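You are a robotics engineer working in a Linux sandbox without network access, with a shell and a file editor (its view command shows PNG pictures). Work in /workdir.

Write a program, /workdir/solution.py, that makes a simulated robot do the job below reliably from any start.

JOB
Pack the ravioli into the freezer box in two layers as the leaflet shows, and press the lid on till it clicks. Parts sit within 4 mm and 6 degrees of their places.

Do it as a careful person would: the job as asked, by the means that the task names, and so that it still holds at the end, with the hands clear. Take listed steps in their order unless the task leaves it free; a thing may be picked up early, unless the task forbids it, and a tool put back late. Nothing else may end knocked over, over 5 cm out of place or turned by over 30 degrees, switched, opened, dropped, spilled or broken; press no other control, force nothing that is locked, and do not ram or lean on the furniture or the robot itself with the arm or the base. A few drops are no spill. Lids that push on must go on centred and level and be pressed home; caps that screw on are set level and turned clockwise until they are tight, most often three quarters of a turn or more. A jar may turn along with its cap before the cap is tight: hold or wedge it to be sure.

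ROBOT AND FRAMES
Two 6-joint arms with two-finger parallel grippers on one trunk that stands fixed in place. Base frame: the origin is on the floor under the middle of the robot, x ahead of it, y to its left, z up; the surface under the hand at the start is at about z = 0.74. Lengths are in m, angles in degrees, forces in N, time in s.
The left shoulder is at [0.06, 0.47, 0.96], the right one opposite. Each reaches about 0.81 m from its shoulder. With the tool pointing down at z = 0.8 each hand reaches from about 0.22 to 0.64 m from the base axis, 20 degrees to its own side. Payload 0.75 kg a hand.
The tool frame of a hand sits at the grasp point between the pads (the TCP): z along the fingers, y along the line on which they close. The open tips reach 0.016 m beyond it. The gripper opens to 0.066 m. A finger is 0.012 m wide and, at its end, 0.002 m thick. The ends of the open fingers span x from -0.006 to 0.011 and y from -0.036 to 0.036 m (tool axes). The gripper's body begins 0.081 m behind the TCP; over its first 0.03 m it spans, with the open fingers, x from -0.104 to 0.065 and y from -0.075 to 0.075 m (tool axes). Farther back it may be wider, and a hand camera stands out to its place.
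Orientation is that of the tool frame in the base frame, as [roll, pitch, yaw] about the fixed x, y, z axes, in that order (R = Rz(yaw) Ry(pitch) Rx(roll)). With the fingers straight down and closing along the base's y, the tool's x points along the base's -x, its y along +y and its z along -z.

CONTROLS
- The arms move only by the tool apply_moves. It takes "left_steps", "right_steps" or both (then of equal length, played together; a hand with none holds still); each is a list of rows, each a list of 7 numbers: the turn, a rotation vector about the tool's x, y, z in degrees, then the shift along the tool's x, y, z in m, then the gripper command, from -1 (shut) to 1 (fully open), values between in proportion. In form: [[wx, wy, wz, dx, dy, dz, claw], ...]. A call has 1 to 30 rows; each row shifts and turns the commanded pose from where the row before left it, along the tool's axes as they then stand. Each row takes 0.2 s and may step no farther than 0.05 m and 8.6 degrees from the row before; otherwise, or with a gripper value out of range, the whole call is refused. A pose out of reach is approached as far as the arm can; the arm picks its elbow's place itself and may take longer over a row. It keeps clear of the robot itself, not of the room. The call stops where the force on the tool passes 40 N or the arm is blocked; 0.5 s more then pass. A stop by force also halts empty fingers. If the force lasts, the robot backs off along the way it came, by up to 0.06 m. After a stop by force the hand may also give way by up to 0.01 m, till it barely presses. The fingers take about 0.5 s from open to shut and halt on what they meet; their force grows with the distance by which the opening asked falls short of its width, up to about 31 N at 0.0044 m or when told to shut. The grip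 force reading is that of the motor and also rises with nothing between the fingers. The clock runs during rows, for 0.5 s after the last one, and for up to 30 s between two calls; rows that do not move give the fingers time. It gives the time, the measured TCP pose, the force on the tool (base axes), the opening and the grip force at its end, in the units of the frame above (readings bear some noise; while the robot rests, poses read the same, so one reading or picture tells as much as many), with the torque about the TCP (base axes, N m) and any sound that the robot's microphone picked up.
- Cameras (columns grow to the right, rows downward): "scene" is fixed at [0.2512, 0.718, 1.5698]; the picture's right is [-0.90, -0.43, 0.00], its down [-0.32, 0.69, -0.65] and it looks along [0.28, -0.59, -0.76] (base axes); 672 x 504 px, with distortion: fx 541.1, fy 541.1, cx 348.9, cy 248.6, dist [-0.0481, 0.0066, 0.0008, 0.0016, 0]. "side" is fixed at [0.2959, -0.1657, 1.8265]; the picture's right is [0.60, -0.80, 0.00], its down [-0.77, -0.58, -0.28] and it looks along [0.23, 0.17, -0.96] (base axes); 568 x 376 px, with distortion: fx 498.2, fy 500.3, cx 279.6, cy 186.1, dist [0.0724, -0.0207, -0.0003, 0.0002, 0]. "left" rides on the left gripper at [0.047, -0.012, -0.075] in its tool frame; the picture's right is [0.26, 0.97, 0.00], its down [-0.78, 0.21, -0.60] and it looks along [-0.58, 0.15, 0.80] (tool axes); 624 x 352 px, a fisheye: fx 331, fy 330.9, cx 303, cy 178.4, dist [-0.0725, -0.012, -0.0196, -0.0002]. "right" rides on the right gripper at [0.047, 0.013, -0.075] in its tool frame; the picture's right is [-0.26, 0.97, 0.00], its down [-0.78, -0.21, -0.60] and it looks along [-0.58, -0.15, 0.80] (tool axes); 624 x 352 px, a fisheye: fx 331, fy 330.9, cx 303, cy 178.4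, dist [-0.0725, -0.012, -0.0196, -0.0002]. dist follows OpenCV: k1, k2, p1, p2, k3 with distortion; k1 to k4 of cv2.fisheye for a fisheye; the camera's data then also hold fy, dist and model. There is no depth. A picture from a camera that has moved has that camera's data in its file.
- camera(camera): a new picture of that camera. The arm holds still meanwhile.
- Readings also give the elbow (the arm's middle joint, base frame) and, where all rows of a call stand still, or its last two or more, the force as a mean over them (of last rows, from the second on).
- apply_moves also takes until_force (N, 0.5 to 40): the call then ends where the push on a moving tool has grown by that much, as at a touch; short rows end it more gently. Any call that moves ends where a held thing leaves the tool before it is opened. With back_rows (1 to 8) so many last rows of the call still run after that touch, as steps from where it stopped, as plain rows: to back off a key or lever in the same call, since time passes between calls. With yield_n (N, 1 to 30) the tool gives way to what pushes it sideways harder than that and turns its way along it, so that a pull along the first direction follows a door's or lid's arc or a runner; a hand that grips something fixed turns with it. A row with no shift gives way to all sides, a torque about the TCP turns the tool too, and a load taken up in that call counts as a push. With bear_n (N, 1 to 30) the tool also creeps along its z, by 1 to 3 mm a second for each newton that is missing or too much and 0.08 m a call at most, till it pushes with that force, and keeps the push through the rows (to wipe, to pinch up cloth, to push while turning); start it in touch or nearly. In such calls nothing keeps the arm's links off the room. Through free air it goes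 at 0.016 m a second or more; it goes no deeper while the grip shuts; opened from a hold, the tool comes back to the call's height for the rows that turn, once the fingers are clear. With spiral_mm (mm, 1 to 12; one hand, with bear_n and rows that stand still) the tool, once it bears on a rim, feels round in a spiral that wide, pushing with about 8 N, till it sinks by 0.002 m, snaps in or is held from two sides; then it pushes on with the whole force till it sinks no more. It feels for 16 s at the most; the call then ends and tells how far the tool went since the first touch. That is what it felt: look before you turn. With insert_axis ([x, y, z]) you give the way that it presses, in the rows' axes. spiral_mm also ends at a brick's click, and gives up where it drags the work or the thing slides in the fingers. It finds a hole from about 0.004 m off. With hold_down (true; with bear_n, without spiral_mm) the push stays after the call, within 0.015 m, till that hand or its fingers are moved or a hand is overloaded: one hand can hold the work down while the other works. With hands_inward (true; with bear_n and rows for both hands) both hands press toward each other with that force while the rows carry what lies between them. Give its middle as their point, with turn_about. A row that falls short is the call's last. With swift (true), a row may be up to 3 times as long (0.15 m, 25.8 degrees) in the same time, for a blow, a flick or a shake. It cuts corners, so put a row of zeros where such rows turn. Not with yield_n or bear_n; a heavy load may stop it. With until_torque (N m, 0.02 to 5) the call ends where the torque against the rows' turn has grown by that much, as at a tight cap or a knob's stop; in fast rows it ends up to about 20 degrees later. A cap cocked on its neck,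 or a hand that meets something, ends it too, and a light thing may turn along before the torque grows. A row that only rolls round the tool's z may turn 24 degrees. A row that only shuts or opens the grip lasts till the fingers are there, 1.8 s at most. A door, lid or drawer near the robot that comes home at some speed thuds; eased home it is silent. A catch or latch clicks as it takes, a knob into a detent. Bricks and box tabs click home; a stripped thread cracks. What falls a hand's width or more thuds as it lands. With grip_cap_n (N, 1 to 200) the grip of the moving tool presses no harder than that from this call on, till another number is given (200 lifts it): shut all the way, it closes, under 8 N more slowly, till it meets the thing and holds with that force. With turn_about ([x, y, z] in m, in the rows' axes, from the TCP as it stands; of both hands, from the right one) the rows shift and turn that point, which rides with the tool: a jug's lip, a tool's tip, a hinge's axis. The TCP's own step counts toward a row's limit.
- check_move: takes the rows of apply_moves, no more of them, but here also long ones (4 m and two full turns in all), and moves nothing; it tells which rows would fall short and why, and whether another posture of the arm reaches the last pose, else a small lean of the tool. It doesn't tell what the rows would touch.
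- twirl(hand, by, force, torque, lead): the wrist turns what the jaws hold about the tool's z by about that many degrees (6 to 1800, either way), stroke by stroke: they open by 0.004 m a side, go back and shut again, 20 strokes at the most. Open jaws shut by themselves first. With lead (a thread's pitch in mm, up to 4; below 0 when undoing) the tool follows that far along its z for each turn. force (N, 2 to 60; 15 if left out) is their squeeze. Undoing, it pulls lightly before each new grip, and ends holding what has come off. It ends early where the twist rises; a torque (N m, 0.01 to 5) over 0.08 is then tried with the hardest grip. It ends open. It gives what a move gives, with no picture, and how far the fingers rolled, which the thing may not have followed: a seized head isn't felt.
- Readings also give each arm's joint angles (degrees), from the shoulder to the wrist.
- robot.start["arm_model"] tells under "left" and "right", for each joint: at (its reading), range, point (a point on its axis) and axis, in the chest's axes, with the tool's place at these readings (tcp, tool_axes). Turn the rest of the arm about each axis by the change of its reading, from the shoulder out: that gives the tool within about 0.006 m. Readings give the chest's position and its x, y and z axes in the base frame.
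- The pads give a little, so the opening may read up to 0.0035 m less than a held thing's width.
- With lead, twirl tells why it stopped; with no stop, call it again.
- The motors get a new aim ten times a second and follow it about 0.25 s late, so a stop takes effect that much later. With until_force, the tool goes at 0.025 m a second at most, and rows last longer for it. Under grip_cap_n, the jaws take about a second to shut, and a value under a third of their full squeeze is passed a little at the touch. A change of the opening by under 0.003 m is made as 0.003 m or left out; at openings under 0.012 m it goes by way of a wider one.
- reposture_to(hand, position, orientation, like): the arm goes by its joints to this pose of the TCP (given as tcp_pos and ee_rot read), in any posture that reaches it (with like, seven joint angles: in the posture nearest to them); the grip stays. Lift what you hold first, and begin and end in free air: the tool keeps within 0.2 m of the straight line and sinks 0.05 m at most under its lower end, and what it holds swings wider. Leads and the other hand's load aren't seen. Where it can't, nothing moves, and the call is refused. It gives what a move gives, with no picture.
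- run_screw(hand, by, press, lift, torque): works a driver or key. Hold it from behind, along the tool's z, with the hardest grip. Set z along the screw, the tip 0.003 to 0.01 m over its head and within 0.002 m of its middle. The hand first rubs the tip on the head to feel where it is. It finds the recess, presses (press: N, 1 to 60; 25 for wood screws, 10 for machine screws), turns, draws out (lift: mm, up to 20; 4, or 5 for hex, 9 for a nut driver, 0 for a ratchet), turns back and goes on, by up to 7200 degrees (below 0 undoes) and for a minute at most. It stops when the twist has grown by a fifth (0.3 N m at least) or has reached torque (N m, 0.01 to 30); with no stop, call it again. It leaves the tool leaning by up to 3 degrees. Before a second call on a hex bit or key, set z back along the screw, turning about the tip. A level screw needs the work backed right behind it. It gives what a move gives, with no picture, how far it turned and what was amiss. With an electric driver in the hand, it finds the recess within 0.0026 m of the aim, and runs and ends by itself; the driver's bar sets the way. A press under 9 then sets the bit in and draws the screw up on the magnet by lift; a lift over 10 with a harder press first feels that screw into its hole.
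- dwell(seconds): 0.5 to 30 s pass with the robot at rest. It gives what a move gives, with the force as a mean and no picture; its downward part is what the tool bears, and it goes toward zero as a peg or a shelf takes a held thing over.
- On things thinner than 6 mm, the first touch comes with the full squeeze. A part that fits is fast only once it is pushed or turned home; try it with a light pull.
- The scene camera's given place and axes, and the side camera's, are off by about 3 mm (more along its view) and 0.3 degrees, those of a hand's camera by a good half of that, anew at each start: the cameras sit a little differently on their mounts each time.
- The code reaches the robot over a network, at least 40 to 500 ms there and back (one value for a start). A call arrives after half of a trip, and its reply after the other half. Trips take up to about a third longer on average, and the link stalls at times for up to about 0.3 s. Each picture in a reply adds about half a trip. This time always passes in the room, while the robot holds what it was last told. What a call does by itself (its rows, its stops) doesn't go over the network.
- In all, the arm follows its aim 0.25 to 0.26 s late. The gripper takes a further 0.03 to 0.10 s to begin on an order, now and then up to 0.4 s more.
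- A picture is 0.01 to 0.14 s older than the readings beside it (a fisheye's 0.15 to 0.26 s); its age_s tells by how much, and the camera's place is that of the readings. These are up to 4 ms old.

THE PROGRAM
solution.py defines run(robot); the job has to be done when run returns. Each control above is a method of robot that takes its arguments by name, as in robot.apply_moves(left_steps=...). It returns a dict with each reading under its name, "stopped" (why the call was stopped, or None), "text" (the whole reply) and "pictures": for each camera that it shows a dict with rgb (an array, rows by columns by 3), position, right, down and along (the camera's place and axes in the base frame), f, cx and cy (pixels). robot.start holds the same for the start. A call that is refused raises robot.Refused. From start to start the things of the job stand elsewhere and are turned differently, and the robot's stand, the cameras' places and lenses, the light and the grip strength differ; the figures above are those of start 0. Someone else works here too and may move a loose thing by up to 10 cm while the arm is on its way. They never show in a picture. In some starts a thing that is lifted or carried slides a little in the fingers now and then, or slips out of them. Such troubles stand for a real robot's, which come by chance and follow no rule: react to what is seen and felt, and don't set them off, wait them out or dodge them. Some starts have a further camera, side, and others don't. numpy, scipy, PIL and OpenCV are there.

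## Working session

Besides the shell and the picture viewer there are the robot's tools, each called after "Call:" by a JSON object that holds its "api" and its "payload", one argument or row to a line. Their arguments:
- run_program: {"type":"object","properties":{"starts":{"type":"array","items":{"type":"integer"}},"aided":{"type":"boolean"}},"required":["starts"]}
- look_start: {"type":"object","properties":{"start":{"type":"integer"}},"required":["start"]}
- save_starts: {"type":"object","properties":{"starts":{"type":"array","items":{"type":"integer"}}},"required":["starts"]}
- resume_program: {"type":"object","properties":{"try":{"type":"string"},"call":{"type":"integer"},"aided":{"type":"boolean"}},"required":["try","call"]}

Start 0 reads:
clock: 0.0
left_tcp_pos: [0.3058, 0.1782, 1.0904]
left_ee_rot: [179.4, -0.5, 179.9]
left_force: [0.6, -1.0, 0.1]
left_moment: [0.02, 0.01, -0.01]
left_width: 0.0661
left_gripper_force: 0.0
left_joint angles: [49.9, 5.2, 0.0, 77.7, 0.0, 97.9, 49.8]
left_elbow: [0.1161, 0.4038, 1.253]
right_tcp_pos: [0.3429, -0.0818, 0.9951]
right_ee_rot: [-179.2, -0.5, -179.8]
right_force: [0.0, -0.8, -0.5]
right_moment: [0.02, -0.01, 0.02]
right_width: 0.0661
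right_gripper_force: 0.0
right_joint angles: [53.9, 25.7, 0.0, 66.1, 0.0, 89.2, 53.7]
right_elbow: [0.1681, -0.321, 1.2041]
chest position: [-0.0, -0.0001, 0.9599]
chest axes: [[1.0, 0.0, 0.0], [0.0, 1.0, 0.0], [0.0, 0.0, 1.0]]
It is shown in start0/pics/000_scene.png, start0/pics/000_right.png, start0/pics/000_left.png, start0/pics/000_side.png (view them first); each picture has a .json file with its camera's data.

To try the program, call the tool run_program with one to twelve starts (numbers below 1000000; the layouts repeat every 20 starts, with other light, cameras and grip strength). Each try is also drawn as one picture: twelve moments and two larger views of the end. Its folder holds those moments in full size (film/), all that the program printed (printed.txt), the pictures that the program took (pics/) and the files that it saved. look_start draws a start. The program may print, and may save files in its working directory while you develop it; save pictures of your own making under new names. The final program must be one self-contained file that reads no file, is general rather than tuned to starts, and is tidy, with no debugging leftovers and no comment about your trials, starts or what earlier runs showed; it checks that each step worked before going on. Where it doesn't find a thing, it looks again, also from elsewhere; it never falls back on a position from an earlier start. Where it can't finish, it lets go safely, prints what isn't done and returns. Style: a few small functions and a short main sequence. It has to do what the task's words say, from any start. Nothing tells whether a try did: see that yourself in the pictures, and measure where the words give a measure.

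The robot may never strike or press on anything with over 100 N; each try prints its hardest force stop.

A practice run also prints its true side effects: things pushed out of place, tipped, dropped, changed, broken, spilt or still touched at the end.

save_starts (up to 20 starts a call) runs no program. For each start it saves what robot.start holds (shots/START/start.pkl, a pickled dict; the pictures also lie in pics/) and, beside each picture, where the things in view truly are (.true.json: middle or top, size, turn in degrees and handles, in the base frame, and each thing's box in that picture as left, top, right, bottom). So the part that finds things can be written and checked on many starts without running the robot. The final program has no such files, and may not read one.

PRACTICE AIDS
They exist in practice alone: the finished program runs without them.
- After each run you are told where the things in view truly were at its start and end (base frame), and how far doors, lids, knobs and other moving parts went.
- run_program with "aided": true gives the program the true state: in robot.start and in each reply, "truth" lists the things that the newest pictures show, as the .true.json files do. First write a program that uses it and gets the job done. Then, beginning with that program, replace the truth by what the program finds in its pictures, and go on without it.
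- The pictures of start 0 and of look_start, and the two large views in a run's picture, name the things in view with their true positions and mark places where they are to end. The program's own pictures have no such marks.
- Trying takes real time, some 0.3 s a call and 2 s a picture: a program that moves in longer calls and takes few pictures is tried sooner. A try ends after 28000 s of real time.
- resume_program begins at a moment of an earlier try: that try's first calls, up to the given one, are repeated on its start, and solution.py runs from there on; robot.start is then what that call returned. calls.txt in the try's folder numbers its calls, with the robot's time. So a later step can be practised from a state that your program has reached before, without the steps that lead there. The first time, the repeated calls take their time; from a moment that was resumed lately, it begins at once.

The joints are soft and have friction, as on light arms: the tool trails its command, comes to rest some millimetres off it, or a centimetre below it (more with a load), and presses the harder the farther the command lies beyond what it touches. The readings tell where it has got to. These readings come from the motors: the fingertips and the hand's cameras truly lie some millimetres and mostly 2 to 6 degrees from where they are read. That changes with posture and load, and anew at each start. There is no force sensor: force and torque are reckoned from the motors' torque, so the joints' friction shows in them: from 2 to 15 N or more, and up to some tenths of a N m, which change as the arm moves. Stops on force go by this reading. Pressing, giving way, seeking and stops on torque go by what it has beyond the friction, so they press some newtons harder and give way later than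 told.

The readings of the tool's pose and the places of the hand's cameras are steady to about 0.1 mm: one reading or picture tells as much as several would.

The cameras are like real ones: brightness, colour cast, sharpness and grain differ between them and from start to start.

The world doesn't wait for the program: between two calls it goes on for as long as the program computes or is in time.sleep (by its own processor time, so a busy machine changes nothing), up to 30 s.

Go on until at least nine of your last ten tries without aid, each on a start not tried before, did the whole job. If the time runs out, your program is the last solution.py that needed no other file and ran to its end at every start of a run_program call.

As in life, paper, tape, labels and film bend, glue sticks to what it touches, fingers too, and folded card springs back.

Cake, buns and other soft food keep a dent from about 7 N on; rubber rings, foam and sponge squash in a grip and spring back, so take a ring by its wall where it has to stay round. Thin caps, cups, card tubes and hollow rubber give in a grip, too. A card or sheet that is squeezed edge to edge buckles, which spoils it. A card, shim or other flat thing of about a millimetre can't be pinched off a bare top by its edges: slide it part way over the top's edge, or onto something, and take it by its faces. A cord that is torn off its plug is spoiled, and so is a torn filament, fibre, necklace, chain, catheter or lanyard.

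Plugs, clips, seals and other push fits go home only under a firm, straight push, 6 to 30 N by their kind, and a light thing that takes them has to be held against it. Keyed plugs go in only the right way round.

```bash
cd /workdir; ls -laR . | head -50; cat start0/pics/*.json | head -150; nproc; python3 -c "import cv2, scipy, numpy; print(cv2.__version__, scipy.__version__, numpy.__version__)"
```

```text
.:
total 16
drwxr-xr-x  4 agent agent 4096 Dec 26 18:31 .
drwxr-xr-x 22 root  root  4096 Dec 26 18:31 ..
drwxr-xr-x  2 agent agent 4096 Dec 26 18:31 pics
drwxr-xr-x  3 agent agent 4096 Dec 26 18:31 start0

./pics:
total 8
drwxr-xr-x 2 agent agent 4096 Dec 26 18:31 .
drwxr-xr-x 4 agent agent 4096 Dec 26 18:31 ..

./start0:
total 12
drwxr-xr-x 3 agent agent 4096 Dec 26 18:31 .
drwxr-xr-x 4 agent agent 4096 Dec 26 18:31 ..
drwxr-xr-x 2 agent agent 4096 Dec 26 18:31 pics

./start0/pics:
total 1424
drwxr-xr-x 2 agent agent   4096 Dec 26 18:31 .
drwxr-xr-x 3 agent agent   4096 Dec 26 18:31 ..
-rw-r--r-- 1 agent agent    276 Jan  1  1970 000_left.json
-rw-r--r-- 1 agent agent 313663 Jan  1  1970 000_left.png
-rw-r--r-- 1 agent agent    279 Jan  1  1970 000_right.json
-rw-r--r-- 1 agent agent 288530 Jan  1  1970 000_right.png
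-rw-r--r-- 1 agent agent    275 Jan  1  1970 000_scene.json
-rw-r--r-- 1 agent agent 462265 Jan  1  1970 000_scene.png
-rw-r--r-- 1 agent agent    276 Jan  1  1970 000_side.json
-rw-r--r-- 1 agent agent 363517 Jan  1  1970 000_side.png
{"position": [0.2596, 0.1651, 1.1666], "right": [-0.2536, 0.9672, 0.0134], "down": [0.7819, 0.1968, 0.5914], "along": [0.5695, 0.1605, -0.8062], "f": 331.0, "cx": 303.0, "cy": 178.4, "fy": 330.9, "dist": [-0.0725, -0.012, -0.0196, -0.0002], "model": "fisheye", "age_s": 0.163}{"position": [0.2959, -0.0679, 1.0711], "right": [0.2523, 0.9676, -0.0153], "down": [0.7822, -0.1946, 0.5918], "along": [0.5696, -0.1612, -0.8059], "f": 331.0, "cx": 303.0, "cy": 178.4, "fy": 330.9, "dist": [-0.0725, -0.012, -0.0196, -0.0002], "model": "fisheye", "age_s": 0.232}{"position": [0.2512, 0.718, 1.5698], "right": [-0.9043, -0.4269, 0.0], "down": [-0.3248, 0.6881, -0.6489], "along": [0.277, -0.5868, -0.7609], "f": 541.1, "cx": 348.9, "cy": 248.6, "fy": 541.1, "dist": [-0.0481, 0.0066, 0.0008, 0.0016, 0], "model": "radial", "age_s": 0.041}{"position": [0.2959, -0.1657, 1.8265], "right": [0.6027, -0.798, 0.0], "down": [-0.7652, -0.5779, -0.2837], "along": [0.2264, 0.171, -0.9589], "f": 498.2, "cx": 279.6, "cy": 186.1, "fy": 500.3, "dist": [0.0724, -0.0207, -0.0003, 0.0002, 0], "model": "radial", "age_s": 0.031}2
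4.12.0 1.16.1 2.3.5
```

View /workdir/start0/pics/000_scene.png

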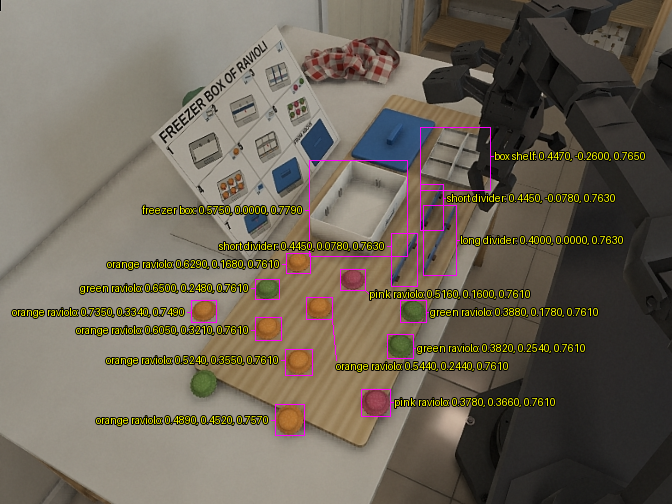

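View /workdir/start0/pics/000_right.png

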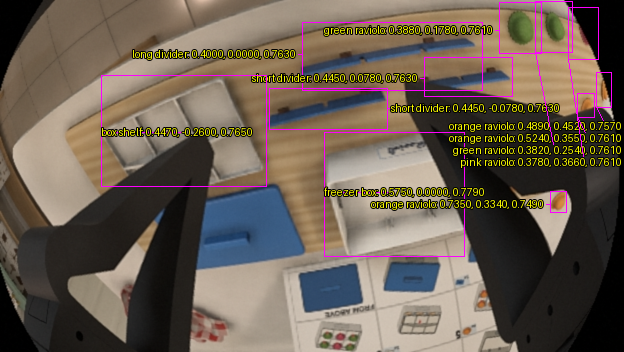

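View /workdir/start0/pics/000_left.png

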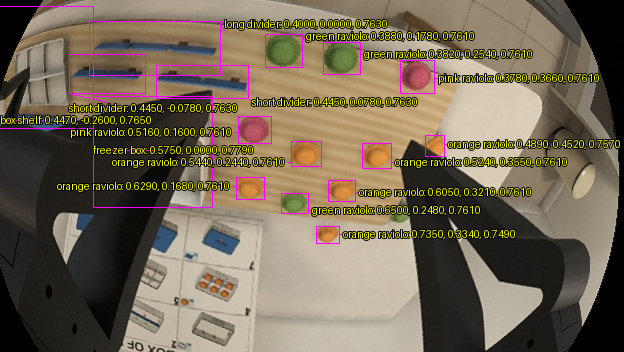

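View /workdir/start0/pics/000_side.png

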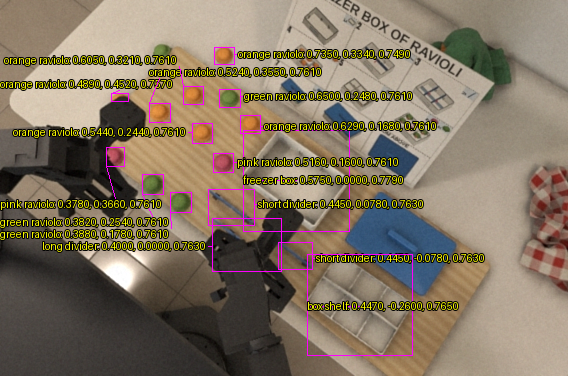

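Call:
{"api": "save_starts", "payload": {
  "starts": [0,1,2,3,4,5,6,7,8,9,10,11,12,13,14,15,16,17,18,19]
}}

```text
shots/0: start.pkl, pics/000_scene.true.json, pics/000_right.true.json, pics/000_left.true.json, pics/000_side.true.json
shots/1: start.pkl, pics/000_scene.true.json, pics/000_right.true.json, pics/000_left.true.json, pics/000_side.true.json
shots/2: start.pkl, pics/000_scene.true.json, pics/000_right.true.json, pics/000_left.true.json, pics/000_side.true.json
shots/3: start.pkl, pics/000_scene.true.json, pics/000_right.true.json, pics/000_left.true.json, pics/000_side.true.json
shots/4: start.pkl, pics/000_scene.true.json, pics/000_right.true.json, pics/000_left.true.json, pics/000_side.true.json
shots/5: start.pkl, pics/000_scene.true.json, pics/000_right.true.json, pics/000_left.true.json, pics/000_side.true.json
shots/6: start.pkl, pics/000_scene.true.json, pics/000_right.true.json, pics/000_left.true.json, pics/000_side.true.json
shots/7: start.pkl, pics/000_scene.true.json, pics/000_right.true.json, pics/000_left.true.json, pics/000_side.true.json
shots/8: start.pkl, pics/000_scene.true.json, pics/000_right.true.json, pics/000_left.true.json, pics/000_side.true.json
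shots/9: start.pkl, pics/000_scene.true.json, pics/000_right.true.json, pics/000_left.true.json, pics/000_side.true.json
shots/10: start.pkl, pics/000_scene.true.json, pics/000_right.true.json, pics/000_left.true.json, pics/000_side.true.json
shots/11: start.pkl, pics/000_scene.true.json, pics/000_right.true.json, pics/000_left.true.json, pics/000_side.true.json
shots/12: start.pkl, pics/000_scene.true.json, pics/000_right.true.json, pics/000_left.true.json, pics/000_side.true.json
shots/13: start.pkl, pics/000_scene.true.json, pics/000_right.true.json, pics/000_left.true.json, pics/000_side.true.json
shots/14: start.pkl, pics/000_scene.true.json, pics/000_right.true.json, pics/000_left.true.json, pics/000_side.true.json
shots/15: start.pkl, pics/000_scene.true.json, pics/000_right.true.json, pics/000_left.true.json, pics/000_side.true.json
shots/16: start.pkl, pics/000_scene.true.json, pics/000_right.true.json, pics/000_left.true.json, pics/000_side.true.json
shots/17: start.pkl, pics/000_scene.true.json, pics/000_right.true.json, pics/000_left.true.json, pics/000_side.true.json
shots/18: start.pkl, pics/000_scene.true.json, pics/000_right.true.json, pics/000_left.true.json, pics/000_side.true.json
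shots/19: start.pkl, pics/000_scene.true.json, pics/000_right.true.json, pics/000_left.true.json, pics/000_side.true.json
```

```bash
cd /workdir; ls shots/0 shots/0/pics; cat shots/0/pics/000_scene.true.json; echo; python3 -c "
import pickle
d=pickle.load(open('shots/0/start.pkl','rb'))
for k,v in d.items():
    if k=='pictures':
        for c,p in v.items(): print(c,{a:(b if a!='rgb' else b.shape) for a,b in p.items()})
    else: print(k,':',v)
"
```

```text
shots/0:
pics
start.pkl

shots/0/pics:
000_left.json
000_left.png
000_left.true.json
000_right.json
000_right.png
000_right.true.json
000_scene.json
000_scene.png
000_scene.true.json
000_side.json
000_side.png
000_side.true.json
{"time_s": 0.0, "things": [{"name": "freezer box", "centre": [0.575, 0.0, 0.779], "size": [0.192, 0.132, 0.054], "yaw": -90.0, "tilt": 0, "foot_top_z": [0.752, 0.806], "box": [309, 160, 407, 256]}, {"name": "long divider", "centre": [0.4, 0.0, 0.763], "size": [0.184, 0.003, 0.022], "yaw": -90.0, "tilt": 0, "foot_top_z": [0.752, 0.774], "box": [423, 205, 456, 275]}, {"name": "short divider", "centre": [0.445, 0.078, 0.763], "size": [0.124, 0.003, 0.022], "yaw": -90.0, "tilt": 0, "foot_top_z": [0.752, 0.774], "box": [391, 233, 417, 286]}, {"name": "short divider", "centre": [0.445, -0.078, 0.763], "size": [0.124, 0.003, 0.022], "yaw": -90.0, "tilt": 0, "foot_top_z": [0.752, 0.774], "box": [420, 184, 443, 230]}, {"name": "box shelf", "centre": [0.447, -0.26, 0.765], "size": [0.183, 0.123, 0.026], "yaw": -88.0, "tilt": 0, "foot_top_z": [0.752, 0.778], "box": [420, 127, 490, 190]}, {"name": "orange raviolo", "centre": [0.489, 0.452, 0.757], "size": [0.046, 0.046, 0.017], "yaw": -160.0, "tilt": 22, "foot_top_z": [0.737, 0.776], "box": [275, 404, 304, 435]}, {"name": "orange raviolo", "centre":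 [0.544, 0.244, 0.761], "size": [0.046, 0.046, 0.017], "yaw": 120.0, "tilt": 0, "foot_top_z": [0.752, 0.769], "box": [306, 297, 332, 319]}, {"name": "orange raviolo", "centre": [0.735, 0.334, 0.749], "size": [0.046, 0.046, 0.017], "yaw": -34.0, "tilt": 0, "foot_top_z": [0.74, 0.757], "box": [191, 300, 216, 322]}, {"name": "orange raviolo", "centre": [0.629, 0.168, 0.761], "size": [0.046, 0.046, 0.017], "yaw": -177.0, "tilt": 0, "foot_top_z": [0.752, 0.769], "box": [286, 253, 310, 273]}, {"name": "orange raviolo", "centre": [0.524, 0.355, 0.761], "size": [0.046, 0.046, 0.017], "yaw": -66.0, "tilt": 0, "foot_top_z": [0.752, 0.769], "box": [285, 349, 312, 375]}, {"name": "orange raviolo", "centre": [0.605, 0.321, 0.761], "size": [0.046, 0.046, 0.017], "yaw": 90.0, "tilt": 0, "foot_top_z": [0.752, 0.769], "box": [255, 317, 281, 340]}, {"name": "green raviolo", "centre": [0.382, 0.254, 0.761], "size": [0.046, 0.046, 0.017], "yaw": 86.0, "tilt": 0, "foot_top_z": [0.752, 0.769], "box": [387, 334, 413, 358]}, {"name": "pink raviolo", "centre": [0.516, 0.16, 0.761], "size": [0.046, 0.046, 0.017], "yaw": -31.0, "tilt": 0, "foot_top_z": [0.752, 0.769], "box": [340, 269, 365, 290]}, {"name": "green raviolo", "centre": [0.65, 0.248, 0.761], "size": [0.046, 0.046, 0.017], "yaw": -51.0, "tilt": 0, "foot_top_z": [0.752, 0.769], "box": [255, 279, 279, 299]}, {"name": "green raviolo", "centre": [0.388, 0.178, 0.761], "size": [0.046, 0.046, 0.017], "yaw": -20.0, "tilt": 0, "foot_top_z": [0.752, 0.769], "box": [400, 300, 426, 322]}, {"name": "pink raviolo", "centre": [0.378, 0.366, 0.761], "size": [0.046, 0.046, 0.017], "yaw": 53.0, "tilt": 0, "foot_top_z": [0.752, 0.769], "box": [361, 389, 390, 416]}]}
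stopped : None
text : clock: 0.0
left_tcp_pos: [0.3058, 0.1782, 1.0904]
left_ee_rot: [179.4, -0.5, 179.9]
left_force: [0.6, -1.0, 0.1]
left_moment: [0.02, 0.01, -0.01]
left_width: 0.0661
left_gripper_force: 0.0
left_joint angles: [49.9, 5.2, 0.0, 77.7, 0.0, 97.9, 49.8]
left_elbow: [0.1161, 0.4038, 1.253]
right_tcp_pos: [0.3429, -0.0818, 0.9951]
right_ee_rot: [-179.2, -0.5, -179.8]
right_force: [0.0, -0.8, -0.5]
right_moment: [0.02, -0.01, 0.02]
right_width: 0.0661
right_gripper_force: 0.0
right_joint angles: [53.9, 25.7, 0.0, 66.1, 0.0, 89.2, 53.7]
right_elbow: [0.1681, -0.321, 1.2041]
chest position: [-0.0, -0.0001, 0.9599]
chest axes: [[1.0, 0.0, 0.0], [0.0, 1.0, 0.0], [0.0, 0.0, 1.0]]
clock : 0.0
left_tcp_pos : [0.3058, 0.1782, 1.0904]
left_ee_rot : [179.4, -0.5, 179.9]
left_force : [0.6, -1.0, 0.1]
left_moment : [0.02, 0.01, -0.01]
left_width : 0.0661
left_gripper_force : 0.0
left_joint angles : [49.9, 5.2, 0.0, 77.7, 0.0, 97.9, 49.8]
left_elbow : [0.1161, 0.4038, 1.253]
right_tcp_pos : [0.3429, -0.0818, 0.9951]
right_ee_rot : [-179.2, -0.5, -179.8]
right_force : [0.0, -0.8, -0.5]
right_moment : [0.02, -0.01, 0.02]
right_width : 0.0661
right_gripper_force : 0.0
right_joint angles : [53.9, 25.7, 0.0, 66.1, 0.0, 89.2, 53.7]
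right_elbow : [0.1681, -0.321, 1.2041]
chest position : [-0.0, -0.0001, 0.9599]
chest axes : [[1.0, 0.0, 0.0], [0.0, 1.0, 0.0], [0.0, 0.0, 1.0]]
scene {'position': array([0.2512, 0.718 , 1.5698]), 'right': array([-0.9043, -0.4269,  0.    ]), 'down': array([-0.3248,  0.6881, -0.6489]), 'along': array([ 0.277 , -0.5868, -0.7609]), 'f': 541.1, 'cx': 348.9, 'cy': 248.6, 'fy': 541.1, 'dist': array([-0.0481,  0.0066,  0.0008,  0.0016,  0.    ]), 'model': 'radial', 'age_s': 0.041, 'rgb': (504, 672, 3)}
right {'position': array([ 0.2959, -0.0679,  1.0711]), 'right': array([ 0.2523,  0.9676, -0.0153]), 'down': array([ 0.7822, -0.1946,  0.5918]), 'along': array([ 0.5696, -0.1612, -0.8059]), 'f': 331.0, 'cx': 303.0, 'cy': 178.4, 'fy': 330.9, 'dist': array([-0.0725, -0.012 , -0.0196, -0.0002]), 'model': 'fisheye', 'age_s': 0.232, 'rgb': (352, 624, 3)}
left {'position': array([0.2596, 0.1651, 1.1666]), 'right': array([-0.2536,  0.9672,  0.0134]), 'down': array([0.7819, 0.1968, 0.5914]), 'along': array([ 0.5695,  0.1605, -0.8062]), 'f': 331.0, 'cx': 303.0, 'cy': 178.4, 'fy': 330.9, 'dist': array([-0.0725, -0.012 , -0.0196, -0.0002]), 'model': 'fisheye', 'age_s': 0.163, 'rgb': (352, 624, 3)}
side {'position': array([ 0.2959, -0.1657,  1.8265]), 'right': array([ 0.6027, -0.798 ,  0.    ]), 'down': array([-0.7652, -0.5779, -0.2837]), 'along': array([ 0.2264,  0.171 , -0.9589]), 'f': 498.2, 'cx': 279.6, 'cy': 186.1, 'fy': 500.3, 'dist': array([ 0.0724, -0.0207, -0.0003,  0.0002,  0.    ]), 'model': 'radial', 'age_s': 0.031, 'rgb': (376, 568, 3)}
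arm_model : {'left': {'at': [49.91, 5.23, 0.0, 77.7, 0.02, 97.9, 49.75], 'range': [[-175.0, 175.0], [-104.0, 70.0], [0.0, 0.0], [2.0, 178.0], [-175.0, 175.0], [-105.0, 126.0], [-175.0, 175.0]], 'point': [[0.06, 0.47, -0.048], [0.06, 0.47, 0.0], [0.06, 0.47, 0.0], [0.1158, 0.4037, 0.2933], [0.2436, 0.2519, 0.3179], [0.3075, 0.176, 0.3303], [0.3065, 0.1771, 0.2255]], 'axis': [[0.0, 0.0, -1.0], [0.765, 0.644, 0.0], [0.0, 0.0, 0.0], [0.765, 0.644, 0.0], [-0.6391, 0.7592, -0.1231], [0.765, 0.644, -0.0003], [0.0096, -0.0109, 0.9999]], 'slides': [False, False, False, False, False, False, False], 'tcp': [0.3057, 0.1781, 0.1305], 'tool_axes': [[-1.0, 0.0019, 0.0088], [0.002, 0.9999, 0.0108], [-0.0088, 0.0109, -0.9999]]}, 'right': {'at': [53.95, 25.72, 0.0, 66.07, 0.0, 89.17, 53.65], 'range': [[-175.0, 175.0], [-104.0, 70.0], [0.0, 0.0], [2.0, 178.0], [-175.0, 175.0], [-105.0, 126.0], [-175.0, 175.0]], 'point': [[0.06, -0.47, -0.0481], [0.06, -0.47, 0.0], [0.06, -0.47, 0.0], [0.1682, -0.3214, 0.2444], [0.2858, -0.1598, 0.2382], [0.3447, -0.0789, 0.2351], [0.3436, -0.0804, 0.1303]], 'axis': [[0.0, 0.0, 1.0], [-0.8085, 0.5885, 0.0], [0.0, 0.0, 0.0], [-0.8085, 0.5885, 0.0], [0.5882, 0.8081, -0.0313], [-0.8085, 0.5885, 0.0], [-0.0098, -0.0135, -0.9999]], 'slides': [False, False, False, False, False, False, False], 'tcp': [0.3428, -0.0817, 0.0353], 'tool_axes': [[-1.0, -0.0043, 0.0091], [-0.0044, 0.9999, -0.0135], [-0.0091, -0.0135, -0.9999]]}}
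```

```bash
cd /workdir; mkdir -p v; python3 -c "
import pickle, cv2, numpy as np
for s in range(20):
    d=pickle.load(open(f'shots/{s}/start.pkl','rb'))
    print(s,[ (c,d[c]['rgb'].shape, d[c]['position']) for c in ('scene','side') if c in d], d['left_tcp_pos'], d['right_tcp_pos'], d['chest position'], list(d.keys())[-6:])
d=pickle.load(open('shots/0/start.pkl','rb'))
im=d['scene']['rgb'][:,:,::-1]
cv2.imwrite('v/a.png',cv2.resize(im[10:300,130:500],None,fx=4,fy=4,interpolation=cv2.INTER_CUBIC))
"
```

```text
0 [] [0.3058, 0.1782, 1.0904] [0.3429, -0.0818, 0.9951] [-0.0, -0.0001, 0.9599] ['right_joint angles', 'right_elbow', 'chest position', 'chest axes', 'pictures', 'arm_model']
1 [] [0.3069, 0.1756, 1.0672] [0.275, -0.0855, 1.0555] [0.0, -0.0002, 0.9601] ['right_joint angles', 'right_elbow', 'chest position', 'chest axes', 'pictures', 'arm_model']
2 [] [0.3473, 0.2313, 1.0258] [0.3401, -0.0911, 0.9722] [-0.0, -0.0001, 0.9601] ['right_joint angles', 'right_elbow', 'chest position', 'chest axes', 'pictures', 'arm_model']
3 [] [0.3368, 0.1044, 1.0118] [0.3068, -0.1749, 1.0577] [0.0, -0.0002, 0.96] ['right_joint angles', 'right_elbow', 'chest position', 'chest axes', 'pictures', 'arm_model']
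4 [] [0.3507, 0.2276, 1.0555] [0.327, -0.1318, 1.015] [-0.0, 0.0, 0.9599] ['right_joint angles', 'right_elbow', 'chest position', 'chest axes', 'pictures', 'arm_model']
5 [] [0.3279, 0.1304, 1.0409] [0.3293, -0.1257, 1.0165] [-0.0001, -0.0001, 0.9599] ['right_joint angles', 'right_elbow', 'chest position', 'chest axes', 'pictures', 'arm_model']
6 [] [0.3522, 0.2238, 1.0606] [0.3367, -0.1021, 1.0187] [0.0001, 0.0001, 0.96] ['right_joint angles', 'right_elbow', 'chest position', 'chest axes', 'pictures', 'arm_model']
7 [] [0.2753, 0.0869, 1.0684] [0.3124, -0.1646, 1.0455] [0.0001, 0.0002, 0.9601] ['right_joint angles', 'right_elbow', 'chest position', 'chest axes', 'pictures', 'arm_model']
8 [] [0.3662, 0.2007, 1.0348] [0.39, -0.1462, 0.9721] [-0.0001, -0.0001, 0.96] ['right_joint angles', 'right_elbow', 'chest position', 'chest axes', 'pictures', 'arm_model']
9 [] [0.4047, 0.2838, 1.0552] [0.3422, -0.0833, 1.0359] [-0.0002, 0.0001, 0.96] ['right_joint angles', 'right_elbow', 'chest position', 'chest axes', 'pictures', 'arm_model']
10 [] [0.3043, 0.1801, 1.0792] [0.3397, -0.0944, 1.0006] [0.0001, -0.0, 0.96] ['right_joint angles', 'right_elbow', 'chest position', 'chest axes', 'pictures', 'arm_model']
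11 [] [0.3265, 0.1336, 1.0289] [0.3296, -0.124, 1.0559] [0.0001, 0.0, 0.9601] ['right_joint angles', 'right_elbow', 'chest position', 'chest axes', 'pictures', 'arm_model']
12 [] [0.3387, 0.0994, 1.0046] [0.3772, -0.1766, 0.9938] [-0.0, -0.0, 0.96] ['right_joint angles', 'right_elbow', 'chest position', 'chest axes', 'pictures', 'arm_model']
13 [] [0.377, 0.1783, 1.004] [0.3591, -0.2125, 1.014] [0.0, 0.0001, 0.96] ['right_joint angles', 'right_elbow', 'chest position', 'chest axes', 'pictures', 'arm_model']
14 [] [0.3781, 0.1768, 1.0008] [0.3703, -0.1917, 1.0322] [-0.0, 0.0001, 0.9602] ['right_joint angles', 'right_elbow', 'chest position', 'chest axes', 'pictures', 'arm_model']
15 [] [0.3217, 0.1459, 1.0479] [0.3269, -0.1312, 1.019] [0.0002, 0.0, 0.9602] ['right_joint angles', 'right_elbow', 'chest position', 'chest axes', 'pictures', 'arm_model']
16 [] [0.2999, 0.1882, 1.0985] [0.2736, -0.0915, 1.071] [0.0, -0.0001, 0.9601] ['right_joint angles', 'right_elbow', 'chest position', 'chest axes', 'pictures', 'arm_model']
17 [] [0.3086, 0.1721, 1.1006] [0.3314, -0.1212, 1.0478] [-0.0001, 0.0001, 0.9598] ['right_joint angles', 'right_elbow', 'chest position', 'chest axes', 'pictures', 'arm_model']
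18 [] [0.4256, 0.292, 1.0421] [0.3496, -0.0402, 0.9714] [-0.0002, -0.0, 0.96] ['right_joint angles', 'right_elbow', 'chest position', 'chest axes', 'pictures', 'arm_model']
19 [] [0.3144, 0.1622, 1.0445] [0.2822, -0.0585, 1.0529] [0.0001, -0.0001, 0.96] ['right_joint angles', 'right_elbow', 'chest position', 'chest axes', 'pictures', 'arm_model']Traceback (most recent call last):
  File "<string>", line 7, in <module>
    im=d['scene']['rgb'][:,:,::-1]
       ~^^^^^^^^^
KeyError: 'scene'
```

View /workdir/v/a.png

```text
The path /workdir/v/a.png does not exist. Please provide a valid path.
```

```bash
cd /workdir; mkdir -p v; python3 -c "
import pickle, cv2, numpy as np
ims=[]
for s in range(20):
    d=pickle.load(open(f'shots/{s}/start.pkl','rb'))['pictures']
    print(s,[ (c,d[c]['rgb'].shape, d[c]['position'].round(2), d[c]['f']) for c in ('scene','side') if c in d])
    ims.append(cv2.resize(d['scene']['rgb'][:,:,::-1],(672,504)))
for k in range(4):
    sub=ims[k*6:k*6+6]
    while len(sub)<6: sub.append(np.zeros_like(ims[0]))
    cv2.imwrite(f'v/all{k}.png',np.vstack([np.hstack(sub[:3]),np.hstack(sub[3:])]))
d=pickle.load(open('shots/0/start.pkl','rb'))['pictures']
im=d['scene']['rgb'][:,:,::-1]
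cv2.imwrite('v/a.png',cv2.resize(im[10:300,130:500],None,fx=4,fy=4,interpolation=cv2.INTER_CUBIC))
"
```

```text
0 [('scene', (504, 672, 3), array([0.25, 0.72, 1.57]), 541.1), ('side', (376, 568, 3), array([ 0.3 , -0.17,  1.83]), 498.2)]
1 [('scene', (504, 672, 3), array([0.09, 1.16, 1.59]), 659.3), ('side', (376, 568, 3), array([ 0.08, -0.22,  2.15]), 498.2)]
2 [('scene', (504, 672, 3), array([0.9 , 0.76, 1.86]), 659.3), ('side', (376, 568, 3), array([ 0.01, -0.17,  1.82]), 427.4)]
3 [('scene', (504, 672, 3), array([ 0.27, -0.85,  1.47]), 599.5), ('side', (376, 568, 3), array([0.18, 0.13, 1.82]), 411.6)]
4 [('scene', (504, 672, 3), array([ 0.84, -0.57,  1.55]), 495.2), ('side', (376, 568, 3), array([-0.06,  0.13,  2.17]), 498.2)]
5 [('scene', (504, 672, 3), array([0.64, 0.66, 1.59]), 465.2), ('side', (376, 568, 3), array([-0.05,  0.15,  2.16]), 498.2)]
6 [('scene', (504, 672, 3), array([-0.05, -0.33,  1.7 ]), 573.9), ('side', (376, 568, 3), array([0.62, 0.12, 2.21]), 498.2)]
7 [('scene', (504, 672, 3), array([0.62, 0.65, 1.47]), 488.7), ('side', (376, 568, 3), array([ 0.19, -0.17,  1.83]), 401.6)]
8 [('scene', (504, 672, 3), array([0.9 , 0.66, 1.42]), 510.0), ('side', (376, 568, 3), array([-0.01,  0.08,  1.83]), 457.3)]
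9 [('scene', (504, 672, 3), array([ 0.95, -0.14,  1.69]), 596.9), ('side', (376, 568, 3), array([ 0.09, -0.09,  1.8 ]), 450.1)]
10 [('scene', (504, 672, 3), array([0.22, 0.91, 1.44]), 571.2), ('side', (376, 568, 3), array([0.24, 0.22, 1.87]), 427.9)]
11 [('scene', (504, 672, 3), array([-0.07,  1.06,  1.62]), 659.3), ('side', (376, 568, 3), array([0.03, 0.36, 2.16]), 498.2)]
12 [('scene', (504, 672, 3), array([ 0.16, -0.81,  1.39]), 615.3), ('side', (376, 568, 3), array([0.66, 0.07, 1.84]), 412.0)]
13 [('scene', (504, 672, 3), array([0.63, 0.73, 1.43]), 513.3), ('side', (376, 568, 3), array([ 0.19, -0.02,  1.85]), 498.2)]
14 [('scene', (504, 672, 3), array([0.84, 0.87, 1.78]), 651.2), ('side', (376, 568, 3), array([-0.01, -0.13,  2.17]), 498.2)]
15 [('scene', (504, 672, 3), array([0.27, 0.83, 1.41]), 569.0), ('side', (376, 568, 3), array([0.62, 0.04, 1.86]), 491.9)]
16 [('scene', (504, 672, 3), array([ 0.2 , -0.68,  1.49]), 592.3), ('side', (376, 568, 3), array([0.64, 0.04, 1.85]), 498.2)]
17 [('scene', (504, 672, 3), array([0.36, 0.78, 1.52]), 542.1), ('side', (376, 568, 3), array([ 0.14, -0.1 ,  1.87]), 461.5)]
18 [('scene', (504, 672, 3), array([-0.17,  1.11,  1.55]), 659.3), ('side', (376, 568, 3), array([0.53, 0.21, 1.88]), 316.9)]
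19 [('scene', (504, 672, 3), array([-0.77,  1.58,  2.  ]), 659.3), ('side', (376, 568, 3), array([0.79, 0.02, 2.18]), 498.2)]
```

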